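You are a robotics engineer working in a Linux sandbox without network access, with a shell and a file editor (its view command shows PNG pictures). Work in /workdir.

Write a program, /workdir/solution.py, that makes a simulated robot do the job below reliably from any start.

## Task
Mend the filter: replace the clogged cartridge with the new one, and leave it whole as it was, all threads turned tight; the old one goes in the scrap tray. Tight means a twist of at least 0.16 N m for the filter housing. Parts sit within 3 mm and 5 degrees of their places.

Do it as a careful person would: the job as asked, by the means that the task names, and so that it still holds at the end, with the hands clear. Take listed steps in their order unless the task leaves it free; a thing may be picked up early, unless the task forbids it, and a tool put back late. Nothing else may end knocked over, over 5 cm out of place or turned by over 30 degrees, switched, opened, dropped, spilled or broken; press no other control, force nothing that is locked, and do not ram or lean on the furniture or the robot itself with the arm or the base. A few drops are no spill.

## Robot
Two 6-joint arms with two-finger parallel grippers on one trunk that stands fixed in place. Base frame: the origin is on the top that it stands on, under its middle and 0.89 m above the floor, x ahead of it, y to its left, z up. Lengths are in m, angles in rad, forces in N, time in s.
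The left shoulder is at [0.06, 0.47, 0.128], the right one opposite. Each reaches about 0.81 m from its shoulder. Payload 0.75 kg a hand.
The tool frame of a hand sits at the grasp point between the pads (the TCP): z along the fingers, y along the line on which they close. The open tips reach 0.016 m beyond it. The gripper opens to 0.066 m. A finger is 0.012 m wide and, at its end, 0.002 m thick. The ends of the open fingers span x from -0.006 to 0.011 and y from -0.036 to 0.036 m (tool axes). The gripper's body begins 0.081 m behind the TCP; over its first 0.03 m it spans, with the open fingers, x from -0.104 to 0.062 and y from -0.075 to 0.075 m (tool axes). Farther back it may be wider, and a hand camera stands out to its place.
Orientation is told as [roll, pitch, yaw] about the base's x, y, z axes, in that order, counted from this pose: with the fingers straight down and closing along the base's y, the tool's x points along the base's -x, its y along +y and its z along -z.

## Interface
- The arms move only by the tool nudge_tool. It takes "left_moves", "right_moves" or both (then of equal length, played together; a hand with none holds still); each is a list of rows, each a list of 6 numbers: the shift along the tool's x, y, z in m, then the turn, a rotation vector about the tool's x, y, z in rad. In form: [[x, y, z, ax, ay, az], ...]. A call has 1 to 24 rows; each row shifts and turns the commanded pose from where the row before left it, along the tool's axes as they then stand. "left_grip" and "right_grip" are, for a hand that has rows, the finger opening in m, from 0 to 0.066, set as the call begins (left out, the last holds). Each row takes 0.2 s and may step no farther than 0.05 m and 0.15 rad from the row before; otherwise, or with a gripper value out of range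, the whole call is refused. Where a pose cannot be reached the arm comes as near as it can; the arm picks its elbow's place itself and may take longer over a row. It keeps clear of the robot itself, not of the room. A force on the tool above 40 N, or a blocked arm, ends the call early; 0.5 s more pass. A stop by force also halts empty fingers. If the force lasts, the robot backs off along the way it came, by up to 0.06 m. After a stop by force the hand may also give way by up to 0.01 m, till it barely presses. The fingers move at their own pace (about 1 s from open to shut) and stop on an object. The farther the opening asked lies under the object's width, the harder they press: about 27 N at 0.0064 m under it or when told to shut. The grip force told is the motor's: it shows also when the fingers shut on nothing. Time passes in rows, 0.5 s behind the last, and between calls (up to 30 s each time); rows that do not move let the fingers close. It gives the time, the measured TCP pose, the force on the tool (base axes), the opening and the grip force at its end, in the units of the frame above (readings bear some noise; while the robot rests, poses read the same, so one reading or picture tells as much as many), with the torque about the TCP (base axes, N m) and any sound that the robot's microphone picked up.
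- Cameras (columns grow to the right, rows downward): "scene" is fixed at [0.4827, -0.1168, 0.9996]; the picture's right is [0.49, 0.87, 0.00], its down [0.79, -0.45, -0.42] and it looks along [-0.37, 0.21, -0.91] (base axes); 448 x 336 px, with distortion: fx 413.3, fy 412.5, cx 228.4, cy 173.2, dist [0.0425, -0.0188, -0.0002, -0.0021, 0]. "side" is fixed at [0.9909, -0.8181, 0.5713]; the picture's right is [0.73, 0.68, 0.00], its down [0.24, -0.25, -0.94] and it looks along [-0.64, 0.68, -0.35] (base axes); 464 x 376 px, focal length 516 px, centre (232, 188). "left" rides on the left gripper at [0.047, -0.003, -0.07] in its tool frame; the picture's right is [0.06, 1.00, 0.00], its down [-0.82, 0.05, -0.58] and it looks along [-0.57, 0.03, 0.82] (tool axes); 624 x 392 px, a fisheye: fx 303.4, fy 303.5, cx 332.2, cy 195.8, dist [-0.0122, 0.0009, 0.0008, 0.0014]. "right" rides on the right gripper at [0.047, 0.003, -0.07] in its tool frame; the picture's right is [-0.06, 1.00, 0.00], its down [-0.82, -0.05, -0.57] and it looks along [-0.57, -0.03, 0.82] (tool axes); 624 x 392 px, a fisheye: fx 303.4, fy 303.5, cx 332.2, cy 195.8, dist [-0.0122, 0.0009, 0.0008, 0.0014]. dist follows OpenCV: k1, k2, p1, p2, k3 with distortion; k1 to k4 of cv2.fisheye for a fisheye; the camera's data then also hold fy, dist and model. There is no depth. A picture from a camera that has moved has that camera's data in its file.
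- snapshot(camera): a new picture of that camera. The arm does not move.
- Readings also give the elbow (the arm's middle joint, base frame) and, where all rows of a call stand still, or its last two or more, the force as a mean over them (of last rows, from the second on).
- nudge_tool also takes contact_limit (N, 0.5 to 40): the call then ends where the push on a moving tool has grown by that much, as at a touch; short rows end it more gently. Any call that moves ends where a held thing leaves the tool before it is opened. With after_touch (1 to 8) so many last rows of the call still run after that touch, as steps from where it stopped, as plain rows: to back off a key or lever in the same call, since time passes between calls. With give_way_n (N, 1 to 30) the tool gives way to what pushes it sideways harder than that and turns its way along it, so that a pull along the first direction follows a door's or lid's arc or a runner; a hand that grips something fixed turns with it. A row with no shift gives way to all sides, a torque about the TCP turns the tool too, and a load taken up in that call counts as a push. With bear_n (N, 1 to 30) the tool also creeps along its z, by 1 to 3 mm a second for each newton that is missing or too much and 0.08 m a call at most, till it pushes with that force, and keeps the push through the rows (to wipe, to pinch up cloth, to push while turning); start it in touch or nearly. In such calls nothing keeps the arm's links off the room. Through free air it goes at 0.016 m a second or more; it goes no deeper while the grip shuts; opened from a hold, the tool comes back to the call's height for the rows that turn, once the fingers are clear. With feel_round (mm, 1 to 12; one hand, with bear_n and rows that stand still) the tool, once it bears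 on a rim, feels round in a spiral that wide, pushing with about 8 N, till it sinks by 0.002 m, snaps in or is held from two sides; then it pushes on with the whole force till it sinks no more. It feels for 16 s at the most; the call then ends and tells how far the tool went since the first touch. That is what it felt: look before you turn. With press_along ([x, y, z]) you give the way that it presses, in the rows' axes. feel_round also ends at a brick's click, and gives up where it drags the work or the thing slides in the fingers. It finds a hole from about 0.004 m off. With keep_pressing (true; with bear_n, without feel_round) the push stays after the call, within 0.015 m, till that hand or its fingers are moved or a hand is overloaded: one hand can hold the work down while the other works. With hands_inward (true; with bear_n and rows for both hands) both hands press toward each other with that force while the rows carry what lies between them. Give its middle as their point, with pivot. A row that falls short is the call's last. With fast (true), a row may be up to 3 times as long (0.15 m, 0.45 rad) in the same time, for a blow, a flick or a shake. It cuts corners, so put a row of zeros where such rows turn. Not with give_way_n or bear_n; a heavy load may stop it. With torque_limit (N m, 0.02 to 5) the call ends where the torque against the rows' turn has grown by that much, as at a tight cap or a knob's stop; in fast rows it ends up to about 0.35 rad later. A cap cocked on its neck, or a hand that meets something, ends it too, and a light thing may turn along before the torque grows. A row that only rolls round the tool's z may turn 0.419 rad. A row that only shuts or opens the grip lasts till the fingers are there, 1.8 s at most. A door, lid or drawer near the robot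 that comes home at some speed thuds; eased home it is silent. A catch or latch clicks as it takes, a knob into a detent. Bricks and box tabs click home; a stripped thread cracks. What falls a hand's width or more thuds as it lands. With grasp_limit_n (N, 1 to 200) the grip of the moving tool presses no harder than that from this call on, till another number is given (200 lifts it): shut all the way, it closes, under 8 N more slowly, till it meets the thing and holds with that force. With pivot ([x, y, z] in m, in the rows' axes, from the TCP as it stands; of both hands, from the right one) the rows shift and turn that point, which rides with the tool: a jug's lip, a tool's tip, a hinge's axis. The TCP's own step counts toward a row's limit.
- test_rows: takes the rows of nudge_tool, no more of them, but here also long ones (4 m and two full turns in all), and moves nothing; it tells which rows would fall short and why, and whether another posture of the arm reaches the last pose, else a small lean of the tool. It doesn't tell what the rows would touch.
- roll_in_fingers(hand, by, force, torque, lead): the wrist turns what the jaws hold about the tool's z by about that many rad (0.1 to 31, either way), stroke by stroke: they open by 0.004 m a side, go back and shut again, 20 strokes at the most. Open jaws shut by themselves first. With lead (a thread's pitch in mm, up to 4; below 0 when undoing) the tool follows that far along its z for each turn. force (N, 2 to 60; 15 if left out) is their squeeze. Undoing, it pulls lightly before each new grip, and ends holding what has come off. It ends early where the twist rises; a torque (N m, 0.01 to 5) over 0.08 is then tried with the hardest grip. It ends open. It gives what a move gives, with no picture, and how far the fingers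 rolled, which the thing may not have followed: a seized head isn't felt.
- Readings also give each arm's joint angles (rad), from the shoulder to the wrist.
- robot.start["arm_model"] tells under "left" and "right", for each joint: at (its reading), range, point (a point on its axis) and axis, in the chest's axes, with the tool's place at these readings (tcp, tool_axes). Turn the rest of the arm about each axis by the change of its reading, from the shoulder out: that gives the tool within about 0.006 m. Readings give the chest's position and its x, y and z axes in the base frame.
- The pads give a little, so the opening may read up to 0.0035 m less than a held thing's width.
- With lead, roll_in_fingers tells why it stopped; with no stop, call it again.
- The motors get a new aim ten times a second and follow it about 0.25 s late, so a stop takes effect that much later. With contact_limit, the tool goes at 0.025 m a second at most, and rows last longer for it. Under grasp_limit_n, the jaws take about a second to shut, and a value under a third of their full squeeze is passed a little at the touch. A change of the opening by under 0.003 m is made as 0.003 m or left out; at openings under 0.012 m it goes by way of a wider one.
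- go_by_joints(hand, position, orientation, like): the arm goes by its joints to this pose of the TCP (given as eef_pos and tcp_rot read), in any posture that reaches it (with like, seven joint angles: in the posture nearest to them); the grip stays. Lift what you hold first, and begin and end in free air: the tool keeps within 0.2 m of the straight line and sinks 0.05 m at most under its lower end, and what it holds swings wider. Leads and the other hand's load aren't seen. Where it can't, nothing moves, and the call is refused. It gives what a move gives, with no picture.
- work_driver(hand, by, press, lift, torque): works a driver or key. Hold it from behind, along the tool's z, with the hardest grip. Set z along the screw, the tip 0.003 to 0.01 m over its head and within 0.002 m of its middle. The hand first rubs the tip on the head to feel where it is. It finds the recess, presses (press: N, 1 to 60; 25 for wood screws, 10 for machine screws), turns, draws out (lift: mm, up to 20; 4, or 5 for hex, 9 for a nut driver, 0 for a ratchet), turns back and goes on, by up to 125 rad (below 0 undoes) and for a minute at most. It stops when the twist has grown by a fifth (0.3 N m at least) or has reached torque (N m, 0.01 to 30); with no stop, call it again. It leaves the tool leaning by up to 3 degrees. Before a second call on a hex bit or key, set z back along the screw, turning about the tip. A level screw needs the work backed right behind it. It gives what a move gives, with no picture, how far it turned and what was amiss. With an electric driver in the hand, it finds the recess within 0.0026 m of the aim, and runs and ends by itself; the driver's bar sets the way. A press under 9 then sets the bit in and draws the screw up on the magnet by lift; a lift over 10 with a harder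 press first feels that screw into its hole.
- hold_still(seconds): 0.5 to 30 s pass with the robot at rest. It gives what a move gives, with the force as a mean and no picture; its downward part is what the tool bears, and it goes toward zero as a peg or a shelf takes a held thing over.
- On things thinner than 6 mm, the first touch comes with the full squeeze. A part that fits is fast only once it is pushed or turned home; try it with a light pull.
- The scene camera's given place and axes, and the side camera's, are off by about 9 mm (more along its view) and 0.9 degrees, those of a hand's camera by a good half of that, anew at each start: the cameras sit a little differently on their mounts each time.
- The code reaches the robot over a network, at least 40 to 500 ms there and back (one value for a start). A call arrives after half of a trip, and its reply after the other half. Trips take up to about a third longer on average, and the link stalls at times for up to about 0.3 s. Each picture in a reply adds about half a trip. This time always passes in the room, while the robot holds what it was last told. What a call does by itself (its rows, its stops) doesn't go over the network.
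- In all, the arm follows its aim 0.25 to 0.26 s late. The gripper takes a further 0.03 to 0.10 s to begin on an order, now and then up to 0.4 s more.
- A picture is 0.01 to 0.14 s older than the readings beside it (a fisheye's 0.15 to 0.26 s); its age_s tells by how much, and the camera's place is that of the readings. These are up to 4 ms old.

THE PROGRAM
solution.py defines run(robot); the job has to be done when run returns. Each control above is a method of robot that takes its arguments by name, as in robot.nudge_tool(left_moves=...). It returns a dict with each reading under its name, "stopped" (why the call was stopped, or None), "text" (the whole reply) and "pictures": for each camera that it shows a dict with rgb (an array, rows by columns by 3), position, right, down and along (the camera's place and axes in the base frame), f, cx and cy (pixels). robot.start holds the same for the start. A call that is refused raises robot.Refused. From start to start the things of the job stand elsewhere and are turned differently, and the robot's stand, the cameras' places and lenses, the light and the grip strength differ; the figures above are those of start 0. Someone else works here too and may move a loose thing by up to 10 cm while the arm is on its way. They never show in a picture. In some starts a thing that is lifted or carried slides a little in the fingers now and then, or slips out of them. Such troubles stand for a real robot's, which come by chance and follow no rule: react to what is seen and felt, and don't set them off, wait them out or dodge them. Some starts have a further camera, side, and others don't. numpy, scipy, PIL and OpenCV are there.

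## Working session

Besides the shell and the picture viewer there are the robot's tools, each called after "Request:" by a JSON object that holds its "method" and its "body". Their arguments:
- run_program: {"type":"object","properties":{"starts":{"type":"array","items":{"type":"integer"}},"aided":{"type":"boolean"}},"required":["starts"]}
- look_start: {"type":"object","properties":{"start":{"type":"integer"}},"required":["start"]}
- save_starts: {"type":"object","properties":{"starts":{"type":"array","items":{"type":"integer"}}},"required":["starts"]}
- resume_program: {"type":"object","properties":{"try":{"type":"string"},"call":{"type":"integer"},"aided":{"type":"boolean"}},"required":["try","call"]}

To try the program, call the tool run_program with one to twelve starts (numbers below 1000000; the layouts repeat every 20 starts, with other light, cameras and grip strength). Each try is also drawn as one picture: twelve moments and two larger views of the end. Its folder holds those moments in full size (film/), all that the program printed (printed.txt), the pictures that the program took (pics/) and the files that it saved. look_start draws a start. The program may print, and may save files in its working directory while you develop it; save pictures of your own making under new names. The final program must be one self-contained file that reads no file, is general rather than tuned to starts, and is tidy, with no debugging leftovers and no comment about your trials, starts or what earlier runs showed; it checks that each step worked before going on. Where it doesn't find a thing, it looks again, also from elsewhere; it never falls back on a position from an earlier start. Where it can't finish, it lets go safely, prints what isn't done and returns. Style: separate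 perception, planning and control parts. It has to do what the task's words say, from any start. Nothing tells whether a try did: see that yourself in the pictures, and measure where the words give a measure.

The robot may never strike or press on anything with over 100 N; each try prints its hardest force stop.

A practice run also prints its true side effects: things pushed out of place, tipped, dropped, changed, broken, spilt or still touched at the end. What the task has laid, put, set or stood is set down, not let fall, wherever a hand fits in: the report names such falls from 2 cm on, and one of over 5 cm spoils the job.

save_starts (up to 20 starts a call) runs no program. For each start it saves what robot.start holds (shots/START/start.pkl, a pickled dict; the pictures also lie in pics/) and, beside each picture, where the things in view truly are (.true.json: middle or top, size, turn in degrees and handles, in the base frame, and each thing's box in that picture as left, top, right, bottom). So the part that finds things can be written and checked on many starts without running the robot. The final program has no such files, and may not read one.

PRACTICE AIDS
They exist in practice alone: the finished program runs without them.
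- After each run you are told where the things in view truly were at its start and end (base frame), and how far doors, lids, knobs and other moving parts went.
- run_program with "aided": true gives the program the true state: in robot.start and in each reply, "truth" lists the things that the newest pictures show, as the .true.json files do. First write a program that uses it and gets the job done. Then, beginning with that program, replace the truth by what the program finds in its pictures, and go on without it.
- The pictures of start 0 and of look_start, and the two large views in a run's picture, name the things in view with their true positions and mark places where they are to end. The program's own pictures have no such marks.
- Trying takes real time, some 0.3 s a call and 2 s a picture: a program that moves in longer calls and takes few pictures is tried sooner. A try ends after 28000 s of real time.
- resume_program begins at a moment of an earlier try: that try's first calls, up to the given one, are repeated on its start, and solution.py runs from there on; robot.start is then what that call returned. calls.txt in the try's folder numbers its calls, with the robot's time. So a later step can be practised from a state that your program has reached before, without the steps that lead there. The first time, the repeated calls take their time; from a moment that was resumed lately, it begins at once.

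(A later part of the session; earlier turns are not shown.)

Request:
{"method": "run_program", "body": {"starts": [0,1,2,3,4,5,6,8,9,10,25], "aided": true}}

```text
start 0: the program ran to its end; ended at 153 s after 47 calls; force stops 1, the hardest at 55 N; side effects: wf base is still touched; picture: runs/024_start0/film.png
truly, at the start (base frame, m): water filter base middle [0.204, 0.009, 0.098], turned 99.0 degrees; new cartridge middle [0.124, 0.279, 0.057], turned 98.0 degrees; filter housing middle [0.212, -0.037, 0.093], turned 99.0 degrees; scrap top [0.075, -0.234, 0.004], turned 81.0 degrees; scrap tray middle [0.075, -0.234, 0.015], turned 81.0 degrees; blue saucer tray middle [0.086, 0.273, 0.006], turned 98.0 degrees
truly, at the end (base frame, m): water filter base middle [0.17, 0.003, 0.111], turned 100.0 degrees; new cartridge middle [0.193, 0.121, 0.021], turned -88.0 degrees; filter housing middle [0.179, -0.042, 0.106], turned 100.0 degrees; scrap top [0.075, -0.234, 0.004], turned 81.0 degrees; blue saucer tray middle [0.085, 0.276, 0.006], turned 99.0 degrees; water filter leaflet middle [-0.21, 0.107, 0.133], turned 99.0 degrees; scrap tray middle [0.075, -0.234, 0.015], turned 81.0 degrees
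Traceback (most recent call last):
  File "solution.py", line 638, in settle
    self.go(pos, rot, pace)
    ~~~~~~~^^^^^^^^^^^^^^^^
  File "solution.py", line 633, in go
    return self.follow([joints - self.offsets for joints in path[1:]], **options)
           ~~~~~~~~~~~^^^^^^^^^^^^^^^^^^^^^^^^^^^^^^^^^^^^^^^^^^^^^^^^^^^^^^^^^^^
  File "solution.py", line 612, in follow
    raise Trouble(f"the {self.side} arm was stopped: {stopped}")
<run_path>.Trouble: the left arm was stopped: stopped in row 6 (left hand): the force on the tool passed its limit at 55 N (the readings are from after the stop); the commanded pose is now the measured one
calls 47 pics 15 t 152.5

start 1: the program ran to its end; ended at 177 s after 48 calls; force stops 0; side effects: none; picture: runs/024_start1/film.png
truly, at the start (base frame, m): water filter base middle [0.148, -0.011, 0.098], turned -77.0 degrees; new cartridge middle [0.042, -0.251, 0.057], turned -97.0 degrees; filter housing middle [0.138, 0.034, 0.093], turned -77.0 degrees; scrap top [0.121, 0.268, 0.004], turned -68.0 degrees; water filter leaflet middle [0.368, -0.096, 0.133], turned -93.0 degrees; scrap tray middle [0.121, 0.268, 0.015], turned -68.0 degrees; blue saucer tray middle [0.079, -0.255, 0.006], turned -97.0 degrees
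truly, at the end (base frame, m): water filter base middle [0.148, -0.011, 0.098], turned -77.0 degrees; new cartridge middle [0.099, -0.24, 0.057], turned -84.0 degrees; filter housing middle [0.138, 0.034, 0.093], turned -77.0 degrees; scrap top [0.121, 0.268, 0.004], turned -68.0 degrees; scrap tray middle [0.121, 0.268, 0.015], turned -68.0 degrees; water filter leaflet middle [0.368, -0.096, 0.133], turned -93.0 degrees; blue saucer tray middle [0.079, -0.255, 0.006], turned -97.0 degrees
calls 48 pics 13 t 176.4

start 2: the program ran to its end; ended at 172 s after 54 calls; force stops 0; side effects: none; picture: runs/024_start2/film.png
truly, at the start (base frame, m): water filter base middle [0.187, -0.016, 0.098], turned -121.0 degrees; new cartridge middle [0.153, -0.269, 0.057], turned -86.0 degrees; filter housing middle [0.211, 0.023, 0.093], turned -121.0 degrees; scrap top [0.196, 0.263, 0.004], turned -63.0 degrees; water filter leaflet middle [0.471, -0.077, 0.133], turned -79.0 degrees; scrap tray middle [0.196, 0.263, 0.015], turned -63.0 degrees; blue saucer tray middle [0.191, -0.266, 0.006], turned -86.0 degrees
truly, at the end (base frame, m): water filter base middle [0.187, -0.016, 0.098], turned -121.0 degrees; new cartridge middle [0.213, -0.268, 0.057], turned 45.0 degrees; filter housing middle [0.211, 0.023, 0.093], turned -121.0 degrees; scrap top [0.196, 0.263, 0.004], turned -63.0 degrees; scrap tray middle [0.196, 0.263, 0.015], turned -63.0 degrees; blue saucer tray middle [0.192, -0.266, 0.006], turned -86.0 degrees
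calls 54 pics 13 t 171.6

start 3: the program ran to its end; ended at 170 s after 56 calls; force stops 0; side effects: none; picture: runs/024_start3/film.png
truly, at the start (base frame, m): water filter base middle [0.266, -0.043, 0.098], turned -78.0 degrees; new cartridge middle [0.08, -0.284, 0.057], turned -119.0 degrees; filter housing middle [0.257, 0.002, 0.093], turned -78.0 degrees; scrap top [0.081, 0.223, 0.004], turned -70.0 degrees; water filter leaflet middle [0.494, -0.124, 0.133], turned -94.0 degrees; blue saucer tray middle [0.113, -0.303, 0.006], turned -119.0 degrees; scrap tray middle [0.081, 0.223, 0.015], turned -70.0 degrees
truly, at the end (base frame, m): water filter base middle [0.266, -0.043, 0.098], turned -78.0 degrees; new cartridge middle [0.086, -0.292, 0.057], turned -125.0 degrees; filter housing middle [0.257, 0.002, 0.093], turned -78.0 degrees; scrap top [0.081, 0.223, 0.004], turned -70.0 degrees; blue saucer tray middle [0.114, -0.303, 0.006], turned -119.0 degrees; water filter leaflet middle [0.494, -0.124, 0.133], turned -94.0 degrees; scrap tray middle [0.081, 0.223, 0.015], turned -70.0 degrees
calls 56 pics 13 t 169.4

start 4: the program ran to its end; ended at 209 s after 59 calls; force stops 0; side effects: none; picture: runs/024_start4/film.png
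truly, at the start (base frame, m): water filter base middle [0.171, -0.019, 0.098], turned -74.0 degrees; new cartridge middle [0.043, -0.297, 0.057], turned -80.0 degrees; filter housing middle [0.158, 0.026, 0.093], turned -74.0 degrees; scrap top [0.044, 0.25, 0.004], turned -71.0 degrees; water filter leaflet middle [0.452, -0.06, 0.133], turned -72.0 degrees; blue saucer tray middle [0.08, -0.291, 0.006], turned -80.0 degrees; scrap tray middle [0.044, 0.25, 0.015], turned -71.0 degrees
truly, at the end (base frame, m): water filter base middle [0.171, -0.019, 0.098], turned -74.0 degrees; new cartridge middle [0.095, -0.278, 0.057], turned 40.0 degrees; filter housing middle [0.158, 0.026, 0.093], turned -74.0 degrees; scrap top [0.044, 0.25, 0.004], turned -71.0 degrees; blue saucer tray middle [0.077, -0.292, 0.006], turned -80.0 degrees
truly, parts that move: pizza box left back ear turns from 90 (shut) to 0 (open) degrees: 0 at the start, 0 to 0 on the way, 0 at the end; pizza box left side turns from 90 (shut) to 0 (open) degrees: 0 at the start, 0 to 0 on the way, 0 at the end
calls 59 pics 15 t 208.7

start 5: the program ran to its end; ended at 166 s after 58 calls; force stops 0; side effects: none; picture: runs/024_start5/film.png
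truly, at the start (base frame, m): water filter base middle [0.178, -0.013, 0.098], turned -123.0 degrees; new cartridge middle [0.034, -0.246, 0.057], turned -85.0 degrees; filter housing middle [0.203, 0.026, 0.093], turned -123.0 degrees; scrap top [0.128, 0.257, 0.004], turned -61.0 degrees; water filter leaflet middle [0.463, -0.021, 0.133], turned -91.0 degrees; scrap tray middle [0.128, 0.257, 0.015], turned -61.0 degrees; blue saucer tray middle [0.072, -0.243, 0.006], turned -85.0 degrees
truly, at the end (base frame, m): water filter base middle [0.178, -0.013, 0.098], turned -123.0 degrees; new cartridge middle [0.065, -0.238, 0.057], turned -172.0 degrees; filter housing middle [0.203, 0.026, 0.093], turned -123.0 degrees; scrap top [0.128, 0.257, 0.004], turned -61.0 degrees; scrap tray middle [0.128, 0.257, 0.015], turned -61.0 degrees; blue saucer tray middle [0.072, -0.248, 0.006], turned -84.0 degrees
calls 58 pics 14 t 166.3

start 6: the program ran to its end; ended at 139 s after 40 calls; force stops 0; side effects: none; picture: runs/024_start6/film.png
truly, at the start (base frame, m): water filter base middle [0.175, -0.009, 0.098], turned -107.0 degrees; new cartridge middle [0.06, -0.271, 0.057], turned -111.0 degrees; filter housing middle [0.188, 0.035, 0.093], turned -107.0 degrees; scrap top [0.151, 0.252, 0.004], turned -60.0 degrees; water filter leaflet middle [0.424, -0.112, 0.133], turned -97.0 degrees; scrap tray middle [0.151, 0.252, 0.015], turned -60.0 degrees; blue saucer tray middle [0.095, -0.284, 0.006], turned -111.0 degrees
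truly, at the end (base frame, m): water filter base middle [0.175, -0.009, 0.098], turned -107.0 degrees; new cartridge middle [0.053, -0.285, 0.028], turned -41.0 degrees; filter housing middle [0.188, 0.035, 0.093], turned -107.0 degrees; scrap top [0.151, 0.252, 0.004], turned -60.0 degrees; blue saucer tray middle [0.095, -0.285, 0.006], turned -111.0 degrees; scrap tray middle [0.151, 0.252, 0.015], turned -60.0 degrees; water filter leaflet middle [0.424, -0.112, 0.133], turned -97.0 degrees
Traceback (most recent call last):
  File "solution.py", line 638, in settle
    self.go(pos, rot, pace)
    ~~~~~~~^^^^^^^^^^^^^^^^
  File "solution.py", line 633, in go
    return self.follow([joints - self.offsets for joints in path[1:]], **options)
           ~~~~~~~~~~~^^^^^^^^^^^^^^^^^^^^^^^^^^^^^^^^^^^^^^^^^^^^^^^^^^^^^^^^^^^
  File "solution.py", line 612, in follow
    raise Trouble(f"the {self.side} arm was stopped: {stopped}")
<run_path>.Trouble: the right arm was stopped: out of reach
calls 40 pics 11 t 139.2

start 8: the program ran to its end; ended at 183 s after 53 calls; force stops 0; side effects: none; picture: runs/024_start8/film.png
truly, at the start (base frame, m): water filter base middle [0.262, -0.024, 0.098], turned -82.0 degrees; new cartridge middle [0.155, -0.275, 0.057], turned -120.0 degrees; filter housing middle [0.255, 0.022, 0.093], turned -82.0 degrees; scrap top [0.171, 0.239, 0.004], turned -92.0 degrees; water filter leaflet middle [0.492, -0.077, 0.133], turned -88.0 degrees; blue saucer tray middle [0.188, -0.294, 0.006], turned -120.0 degrees; scrap tray middle [0.171, 0.239, 0.015], turned -92.0 degrees
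truly, at the end (base frame, m): water filter base middle [0.262, -0.024, 0.098], turned -82.0 degrees; new cartridge middle [0.194, -0.275, 0.057], turned 44.0 degrees; filter housing middle [0.255, 0.022, 0.093], turned -82.0 degrees; scrap top [0.171, 0.239, 0.004], turned -92.0 degrees; blue saucer tray middle [0.186, -0.295, 0.006], turned -120.0 degrees; scrap tray middle [0.171, 0.239, 0.015], turned -92.0 degrees
calls 53 pics 13 t 182.1

start 9: the program ran to its end; ended at 171 s after 51 calls; force stops 1, the hardest at 47 N; side effects: none; picture: runs/024_start9/film.png
truly, at the start (base frame, m): water filter base middle [0.142, 0.04, 0.098], turned 95.0 degrees; new cartridge middle [0.109, 0.282, 0.057], turned 78.0 degrees; filter housing middle [0.146, -0.006, 0.093], turned 95.0 degrees; scrap top [0.147, -0.257, 0.004], turned 77.0 degrees; scrap tray middle [0.147, -0.257, 0.015], turned 77.0 degrees; blue saucer tray middle [0.072, 0.289, 0.006], turned 78.0 degrees
truly, at the end (base frame, m): water filter base middle [0.14, 0.042, 0.098], turned 97.0 degrees; new cartridge middle [0.188, 0.164, 0.021], turned 103.0 degrees; filter housing middle [0.146, -0.004, 0.093], turned 97.0 degrees; scrap top [0.147, -0.257, 0.004], turned 77.0 degrees; blue saucer tray middle [0.069, 0.291, 0.006], turned 77.0 degrees; water filter leaflet middle [-0.208, 0.044, 0.133], turned 99.0 degrees; scrap tray middle [0.147, -0.257, 0.015], turned 77.0 degrees
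Traceback (most recent call last):
  File "solution.py", line 638, in settle
    self.go(pos, rot, pace)
    ~~~~~~~^^^^^^^^^^^^^^^^
  File "solution.py", line 633, in go
    return self.follow([joints - self.offsets for joints in path[1:]], **options)
           ~~~~~~~~~~~^^^^^^^^^^^^^^^^^^^^^^^^^^^^^^^^^^^^^^^^^^^^^^^^^^^^^^^^^^^
  File "solution.py", line 612, in follow
    raise Trouble(f"the {self.side} arm was stopped: {stopped}")
<run_path>.Trouble: the left arm was stopped: stopped in row 5 (left hand): the force on the tool passed its limit at 47 N (the readings are from after the stop); the commanded pose is now the measured one
calls 51 pics 16 t 170.6

start 10: the program ran to its end; ended at 192 s after 60 calls; force stops 0; side effects: none; picture: runs/024_start10/film.png
truly, at the start (base frame, m): water filter base middle [0.184, 0.032, 0.098], turned 106.0 degrees; new cartridge middle [0.161, 0.271, 0.057], turned 97.0 degrees; filter housing middle [0.197, -0.012, 0.093], turned 106.0 degrees; scrap top [0.058, -0.241, 0.004], turned 100.0 degrees; blue saucer tray middle [0.123, 0.266, 0.006], turned 97.0 degrees; scrap tray middle [0.058, -0.241, 0.015], turned 100.0 degrees
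truly, at the end (base frame, m): water filter base middle [0.184, 0.032, 0.098], turned 106.0 degrees; new cartridge middle [0.11, 0.282, 0.057], turned -88.0 degrees; filter housing middle [0.197, -0.012, 0.093], turned 106.0 degrees; scrap top [0.058, -0.241, 0.004], turned 100.0 degrees; blue saucer tray middle [0.123, 0.265, 0.006], turned 97.0 degrees; scrap tray middle [0.058, -0.241, 0.015], turned 100.0 degrees
calls 60 pics 15 t 191.0

start 25: the program ran to its end; ended at 227 s after 53 calls; force stops 0; side effects: none; picture: runs/024_start25/film.png
truly, at the start (base frame, m): water filter base middle [0.178, -0.013, 0.098], turned -123.0 degrees; new cartridge middle [0.034, -0.246, 0.057], turned -85.0 degrees; filter housing middle [0.203, 0.026, 0.093], turned -123.0 degrees; scrap top [0.128, 0.257, 0.004], turned -61.0 degrees; water filter leaflet middle [0.463, -0.021, 0.133], turned -91.0 degrees; scrap tray middle [0.128, 0.257, 0.015], turned -61.0 degrees; blue saucer tray middle [0.072, -0.243, 0.006], turned -85.0 degrees
truly, at the end (base frame, m): water filter base middle [0.178, -0.013, 0.098], turned -123.0 degrees; new cartridge middle [0.12, -0.195, 0.03], turned 167.0 degrees; filter housing middle [0.203, 0.026, 0.093], turned -123.0 degrees; scrap top [0.128, 0.257, 0.004], turned -61.0 degrees; blue saucer tray middle [0.072, -0.243, 0.006], turned -85.0 degrees; scrap tray middle [0.128, 0.257, 0.015], turned -61.0 degrees; water filter leaflet middle [0.463, -0.021, 0.133], turned -91.0 degrees
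Traceback (most recent call last):
  File "solution.py", line 638, in settle
    self.go(pos, rot, pace)
    ~~~~~~~^^^^^^^^^^^^^^^^
  File "solution.py", line 633, in go
    return self.follow([joints - self.offsets for joints in path[1:]], **options)
           ~~~~~~~~~~~^^^^^^^^^^^^^^^^^^^^^^^^^^^^^^^^^^^^^^^^^^^^^^^^^^^^^^^^^^^
  File "solution.py", line 612, in follow
    raise Trouble(f"the {self.side} arm was stopped: {stopped}")
<run_path>.Trouble: the right arm was stopped: out of reach
calls 53 pics 13 t 226.5
```

```bash
cd /workdir; for s in 0 9 6 25 4; do echo "== $s"; sed -n '/===== pick up/,$p' runs/024_start$s/trace.txt | cut -c1-330; done
```

```text
== 0
===== pick up
#37 t92 l rest/travel/go n5   p [299.4, 422.1, 332.0] gap 65.8 Fz -0.9 Tz 0.12  
#39 t99 r rest/travel/go n25   p [299.9, -420.7, 327.8] gap 66.0 Fz -5.6 Tz 0.19  
   pic12 lying new cartridge sup 0.64 flipped 0.63 top [147.4, 116.4, 25.3] axis [-1.   -0.07  0.01] ([0.193, 0.121, 0.021], 90, 'err', [6.7, -0.9, 3.9])
#41 t118 l stand_up/travel/go n24   p [176.9, 164.7, 249.8] gap 65.8 Fz -3.4 Tz -0.09  
   pic13 lying new cartridge sup 0.63 flipped 0.52 top [132.4, 121.4, 23.6] axis [-1.   -0.03  0.04] ([0.193, 0.121, 0.021], 90, 'err', [-8.2, 2.1, 0.6])
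#43 t130 l stand_up/travel/go n10   p [175.4, 147.3, 131.4] gap 65.8 Fz 3.8 Tz -0.07  
   pic14 lying new cartridge sup 0.65 flipped 0.34 top [134.2, 121.0, 23.5] axis [-1.   -0.04  0.02] ([0.193, 0.121, 0.021], 90, 'err', [-6.3, 2.0, 1.6])
#46 t150 l pick_up_fallen/stand_up/go n36   p [159.8, 121.1, 135.3] gap 66.0 Fz 3.8 Tz -0.58  
#47 t152 l pick_up_fallen/stand_up/go n13   p [151.0, 116.1, 118.9] gap 65.8 Fz 3.8 Tz -0.36 STOP stopped in row 6 (left hand): the force on the tool passed its limit at 55 N (the readings are from after the  ['stops so far: 1, the hardest at 55 N']
== 9
===== pick up
#39 t90 l rest/travel/go n5   p [300.0, 420.3, 331.1] gap 65.7 Fz -1.9 Tz 0.15  
#41 t97 r rest/travel/go n28   p [299.3, -422.1, 328.0] gap 66.1 Fz -4.1 Tz 0.01  
   pic12 lying new cartridge sup 0.41 flipped 0.40 top [235.7, 178.5, 10.3] axis [0.96 0.27 0.07] ([0.189, 0.16, 0.021], 90, 'err', [-3.8, 4.5, -14.5])
   pic13 lying new cartridge sup 0.59 flipped 0.58 top [131.5, 145.4, 17.9] axis [-0.95 -0.3   0.  ] ([0.189, 0.16, 0.021], 90, 'err', [-7.4, 1.4, -3.1])
#45 t134 l stand_up/travel/go n25   p [163.1, 206.5, 248.1] gap 65.7 Fz -3.1 Tz -0.11  
   pic14 lying new cartridge sup 0.62 flipped 0.47 top [133.4, 145.3, 22.2] axis [-0.96 -0.27  0.02] ([0.189, 0.16, 0.021], 90, 'err', [-5.1, -0.5, 0.0])
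#47 t150 l stand_up/travel/go n10   p [175.7, 181.5, 132.6] gap 65.7 Fz 3.3 Tz -0.08  
   pic15 lying new cartridge sup 0.61 flipped 0.48 top [136.1, 145.8, 22.2] axis [-0.96 -0.27  0.02] ([0.189, 0.16, 0.021], 90, 'err', [-2.4, 0.0, 0.2])
#50 t169 l pick_up_fallen/stand_up/go n33   p [154.1, 150.2, 131.1] gap 65.7 Fz 1.3 Tz -0.12  
#51 t171 l pick_up_fallen/stand_up/go n12   p [156.2, 148.1, 130.3] gap 65.7 Fz -1.7 Tz -0.05 STOP stopped in row 5 (left hand): the force on the tool passed its limit at 47 N (the readings are from after the  ['stops so far: 1, the hardest at 47 N']
== 6
===== pick up
#30 t74 l rest/travel/go n26   p [300.6, 420.6, 330.2] gap 65.9 Fz -5.5 Tz 0.03  
#31 t76 r rest/travel/go n5   p [300.4, -418.5, 330.0] gap 65.9 Fz 2.6 Tz -0.05  
   pic8 lying new cartridge sup 0.55 flipped 0.47 top [12.2, -344.1, 26.6] axis [-0.58 -0.82  0.04] ([0.053, -0.285, 0.028], 85, 'err', [-10.5, -16.3, -3.6])
#34 t97 r stand_up/travel/go n32   p [48.7, -349.6, 248.8] gap 65.9 Fz 2.9 Tz 0.05  
   pic9 lying new cartridge sup 0.56 flipped 0.55 top [81.7, -253.8, 24.5] axis [ 0.58  0.8  -0.17] ([0.053, -0.285, 0.028], 85, 'err', [-1.7, -10.7, 5.4])
#36 t113 r stand_up/travel/go n10   p [53.7, -322.1, 130.8] gap 65.9 Fz 2.6 Tz -0.00  
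   pic10 lying new cartridge sup 0.56 flipped 0.50 top [24.3, -329.7, 35.4] axis [-0.6  -0.79  0.09] ([0.053, -0.285, 0.028], 85, 'err', [2.9, -3.0, 2.8])
#39 t137 r pick_up_fallen/stand_up/go n45   p [33.2, -322.1, 130.5] gap 65.9 Fz 2.9 Tz -0.06  
#40 t139 r pick_up_fallen/stand_up/go n11   p [32.7, -322.3, 87.0] gap 65.9 Fz 4.6 Tz -0.05 STOP out of reach ["right joints allow a turn about the tool's z of: [0.0, -0.698]"]
== 25
===== pick up
#31 t82 l rest/travel/go n25   p [298.4, 420.9, 328.5] gap 66.1 Fz -5.0 Tz -0.11  
#32 t84 r rest/travel/go n5   p [301.0, -420.7, 329.9] gap 65.8 Fz 6.0 Tz -0.10  
   pic7 lying new cartridge sup 0.38 flipped 0.30 top [137.4, -115.4, 13.4] axis [ 0.13  0.99 -0.02] ([0.12, -0.195, 0.03], 96, 'err', [10.7, 27.6, -15.7])
   pic8 lying new cartridge sup 0.35 flipped 0.31 top [76.8, 168.0, 26.6] axis [-0.89 -0.46  0.01] ([0.12, -0.195, 0.03], 96, 'err', [3.4, 387.2, -3.7])
#36 t124 l overviews/travel/go n44   p [239.2, 259.3, 331.1] gap 66.1 Fz -5.4 Tz -0.14  
#39 t135 l rest/travel/go n44   p [300.6, 419.2, 329.7] gap 66.1 Fz -3.3 Tz 0.09  
   pic9 lying new cartridge sup 0.31 flipped 0.28 top [147.3, 182.5, 35.5] axis [-0.84 -0.54  0.04] ([0.12, -0.195, 0.03], 96, 'err', [71.3, 406.1, 3.6])
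#41 t159 r overviews/travel/go n44   p [238.2, -258.4, 330.0] gap 65.8 Fz -6.8 Tz 0.10  
#44 t170 r rest/travel/go n45   p [300.9, -420.7, 330.2] gap 65.8 Fz -5.1 Tz -0.12  
   pic10 lying new cartridge sup 0.64 flipped 0.56 top [107.2, -251.3, 26.5] axis [-0.03 -1.   -0.04] ([0.12, -0.195, 0.03], 96, 'err', [-11.5, -3.9, -1.2])
#46 t187 r stand_up/travel/go n28   p [97.8, -247.5, 249.8] gap 65.8 Fz -3.5 Tz 0.04  
   pic11 lying new cartridge sup 0.73 flipped 0.51 top [106.5, -247.3, 26.3] axis [-0.06 -0.99 -0.1 ] ([0.12, -0.195, 0.03], 96, 'err', [-10.5, -0.1, 1.6])
#48 t201 r stand_up/travel/go n10   p [109.1, -221.4, 130.2] gap 65.8 Fz 4.2 Tz 0.07  
   pic12 lying new cartridge sup 0.52 flipped 0.45 top [109.8, -250.7, 27.4] axis [-0.06 -1.   -0.07] ([0.12, -0.195, 0.03], 96, 'err', [-7.0, -3.4, 1.0])
#52 t224 r pick_up_fallen/stand_up/go n51   p [110.1, -240.0, 130.4] gap 65.8 Fz 1.9 Tz -0.07  
#53 t226 r pick_up_fallen/stand_up/go n12   p [110.6, -236.9, 38.4] gap 65.8 Fz 4.3 Tz 0.06 STOP out of reach ["right joints allow a turn about the tool's z of: [0.0, -5.061]"]
== 4
===== pick up
#30 t80 l rest/travel/go n27   p [299.9, 420.8, 329.9] gap 66.1 Fz -7.0 Tz -0.08  
#31 t82 r rest/travel/go n5   p [298.4, -421.1, 330.8] gap 65.5 Fz 5.5 Tz -0.09  
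   pic8 lying new cartridge sup 0.40 flipped 0.39 top [20.5, -295.8, 17.4] axis [-0.98  0.19  0.03] ([0.058, -0.306, 0.025], 90, 'err', [14.1, 0.1, -9.1])
   pic9 lying new cartridge sup 0.56 flipped 0.44 top [25.9, -315.5, 14.7] axis [-0.97  0.23  0.02] ([0.058, -0.306, 0.025], 90, 'err', [18.9, -21.7, -11.2])
#35 t121 r stand_up/travel/go n29   p [71.5, -379.4, 252.1] gap 65.5 Fz 4.5 Tz -0.07  
   pic10 lying new cartridge sup 0.64 flipped 0.53 top [103.7, -309.1, 24.6] axis [ 0.99 -0.12 -0.04] ([0.058, -0.306, 0.025], 90, 'err', [-6.3, 3.3, 1.8])
#37 t135 r stand_up/travel/go n10   p [54.8, -327.7, 128.1] gap 65.5 Fz 4.5 Tz 0.02  
   pic11 lying new cartridge sup 0.66 flipped 0.33 top [107.2, -311.3, 25.3] axis [ 0.99 -0.14 -0.02] ([0.058, -0.306, 0.025], 90, 'err', [-2.8, 2.0, 1.4])
#40 t154 r pick_up_fallen/stand_up/go n35   p [98.5, -307.3, 131.9] gap 65.5 Fz 2.1 Tz -0.10  
#41 t157 r pick_up_fallen/stand_up/go n12   p [96.9, -308.2, 30.9] gap 65.5 Fz 3.7 Tz 0.05  
#42 t158 r stand_up/take/grip n1 0  p [96.1, -308.8, 29.5] gap 39.8 Fz 1.1 Tz -0.02  
#43 t163 r pick_up_fallen/stand_up/go n21   p [95.4, -311.4, 247.1] foot [1.9, -298.7, 243.6] Fz -6.9 Tz -0.05  
#45 t172 r pick_up_fallen/stand_up/go n34   p [94.8, -309.5, 250.5] foot [98.7, -392.9, 206.4] Fz 2.8 Tz 0.10  
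#47 t180 r pick_up_fallen/stand_up/go n31   p [91.9, -288.1, 249.0] foot [8.4, -288.5, 205.0] Fz -4.5 Tz -0.08  
#48 t185 r stand_up/carry/go n24   p [87.9, -289.3, 178.8] foot [94.2, -289.9, 84.6] Fz 1.5 Tz -0.10  
#49 t187 r set_down/carry/go n5   p [86.8, -288.3, 177.7] foot [92.6, -288.9, 83.5] Fz -1.7 Tz 0.07  
#50 t189 r set_down/carry/go n6   p [86.6, -287.4, 137.6] foot [92.4, -287.5, 43.4] Fz 2.1 Tz -0.07  
   pic12 fit new cartridge r0.008 sup 0.00 top [83.5, -285.2, 146.4] d [-8.8, 2.2, -1.3] ax [-0.2  0. ] T [0.091, -0.283, 0.104] tilt 4 yaw 37.0 err [-7.3, -2.3, -10.1]
   in fingers sup 0.25 top [88.8, -288.0, 154.7] ax [-39.4   1.7]
#52 t193 r set_down/carry/go n7   p [86.2, -287.2, 110.2] foot [91.9, -287.3, 15.9] Fz 2.2 Tz -0.09  
#53 t196 r set_down/lower/go n10   p [88.3, -286.1, 93.4] foot [93.4, -286.1, -0.9] Fz 2.0 Tz -0.12  
#54 t197 r set_down/release/grip n1 0.066  p [89.3, -286.9, 93.4] gap 65.8 Fz -0.9 Tz -0.08  
#55 t200 r set_down/release/go n8   p [90.0, -287.3, 134.4] gap 65.8 Fz -5.2 Tz 0.06  
   pic13 fit new cartridge r0.02 sup 0.81 top [92.3, -282.0, 106.1] d [-1.1, 4.1, -2.9] ax [-0.5  2.9] T [0.095, -0.278, 0.057] tilt 0 yaw 40.0 err [-2.2, -6.7, -3.3]
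      offs [0, -7, -6, -17, -26, 63] doubt 0.6 1.3
#57 t203 r rest/travel/go n9   p [87.4, -284.0, 249.9] gap 65.8 Fz -5.4 Tz 0.02  
#58 t209 r rest/travel/go n23   p [299.6, -422.3, 332.9] gap 65.8 Fz -6.9 Tz 0.14  
```

View /workdir/runs/024_start0/film.png

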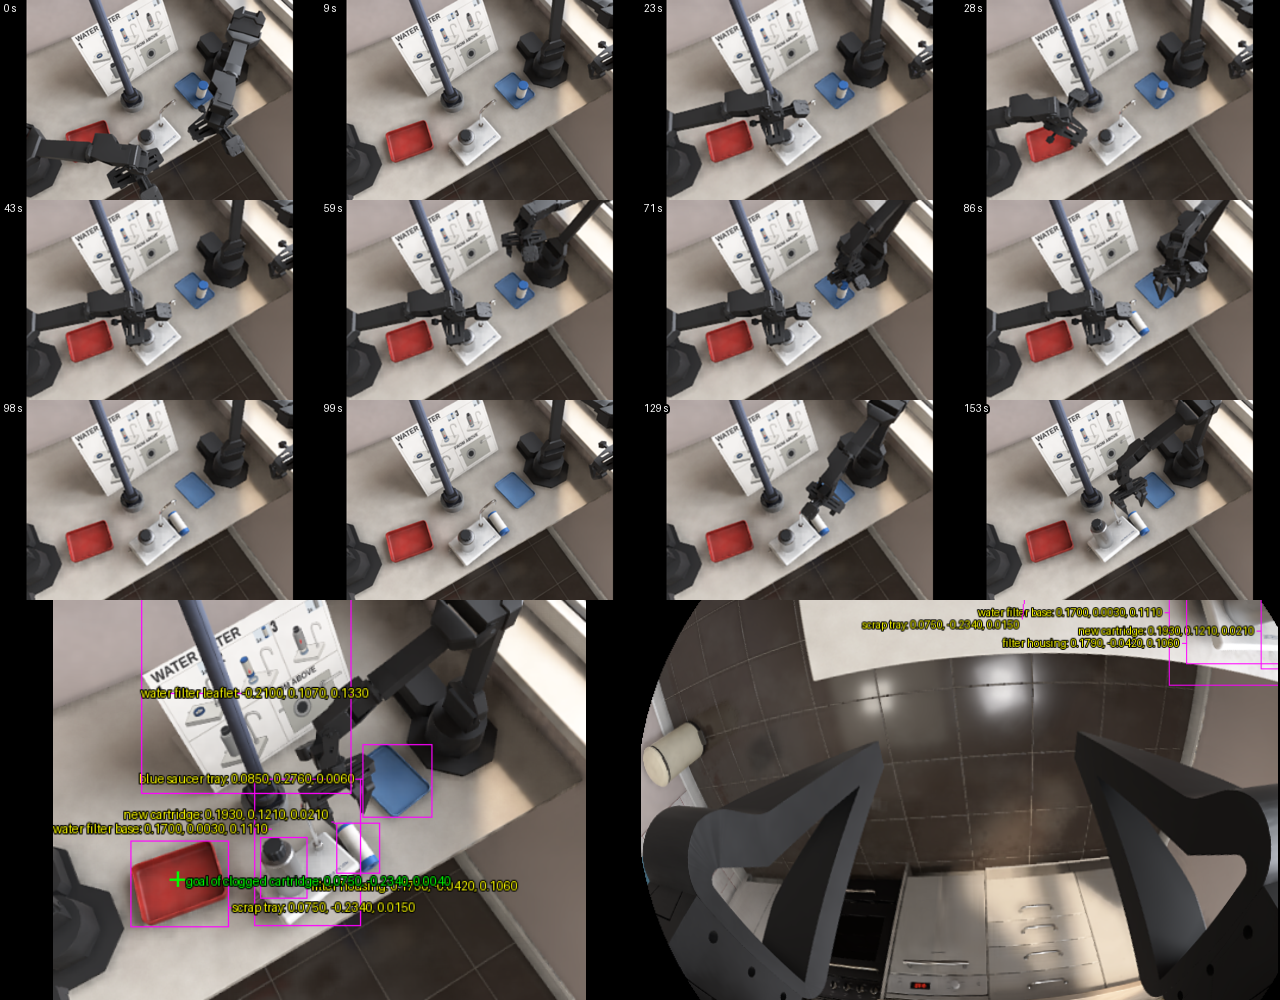

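```bash
cd /workdir && ls && wc -l src/*.py dev/src_022/*.py && cat build.sh && cat src/a_head.py
```

```text
__pycache__
build.sh
dev
pics
runs
shots
solution.py
src
start0
v
    74 src/a_head.py
   379 src/b_see.py
   290 src/c_arm.py
   226 src/d_handle.py
   318 src/e_job.py
    74 dev/src_022/a_head.py
   344 dev/src_022/b_see.py
   289 dev/src_022/c_arm.py
   195 dev/src_022/d_handle.py
   304 dev/src_022/e_job.py
  2493 total
#!/bin/bash
# build.sh [dev]
cd /workdir
cat src/[a-z]_*.py > solution.py
if [ "$1" = dev ]; then cat dev/tail.py $2 >> solution.py; fi
python3 -m py_compile solution.py && wc -l solution.py
"""Replace the clogged cartridge of a counter-top water filter.

The file has four parts: geometry, perception (from pictures to places), control (from places to
robot calls) and planning (the steps of the job). Lengths are in metres, angles in radians.
"""
from contextlib import suppress
from dataclasses import dataclass, replace

import cv2
import numpy as np
from scipy.optimize import least_squares
from scipy.spatial.transform import Rotation

# ================================================================ geometry

UP = np.array([0.0, 0.0, 1.0])
FINGERS_DOWN = np.diag([-1.0, 1.0, -1.0])


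def unit(vector):
    return np.asarray(vector, float) / np.linalg.norm(vector, axis=-1, keepdims=True)


def turn(vector):
    return cv2.Rodrigues(np.array(vector, float))[0]


def turn_vector(matrix):
    return Rotation.from_matrix(matrix).as_rotvec()


def heading(yaw):
    return np.array([np.cos(yaw), np.sin(yaw), 0.0])


def at_height(point, z):
    return np.array([point[0], point[1], z])


def level_distance(a, b):
    return np.linalg.norm(np.asarray(a)[..., :2] - np.asarray(b)[..., :2], axis=-1)


def tool_axes(yaw, lean=0.0):
    """Fingers down with the camera behind them as seen along yaw; a lean points them ahead."""
    return turn(yaw * UP) @ turn([0, -lean, 0]) @ FINGERS_DOWN


def grid(centre, reach, step):
    """A level square of points round centre, as an array of rows by columns by 3."""
    ticks = np.arange(-round(reach / step), round(reach / step) + 1) * step
    x, y = np.meshgrid(ticks, ticks, indexing="ij")
    return np.stack([x, y, 0 * x], -1) + centre


@dataclass(frozen=True)
class Pose:
    """Where a round part is: the middle of its top and its axis. From a picture also the turn of its
    flutes and the share of its edges that were found."""
    top: np.ndarray
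    axis: np.ndarray
    spin: float = 0.0
    support: float = 0.0

    def below(self, depth):
        return self.top - depth * self.axis

    def out_of(self, pos, rot):
        """This pose, given in the frame (pos, rot), told in the outer frame."""
        return replace(self, top=pos + rot @ self.top, axis=rot @ self.axis)

    def into(self, pos, rot):
        return replace(self, top=(self.top - pos) @ rot, axis=self.axis @ rot)
```

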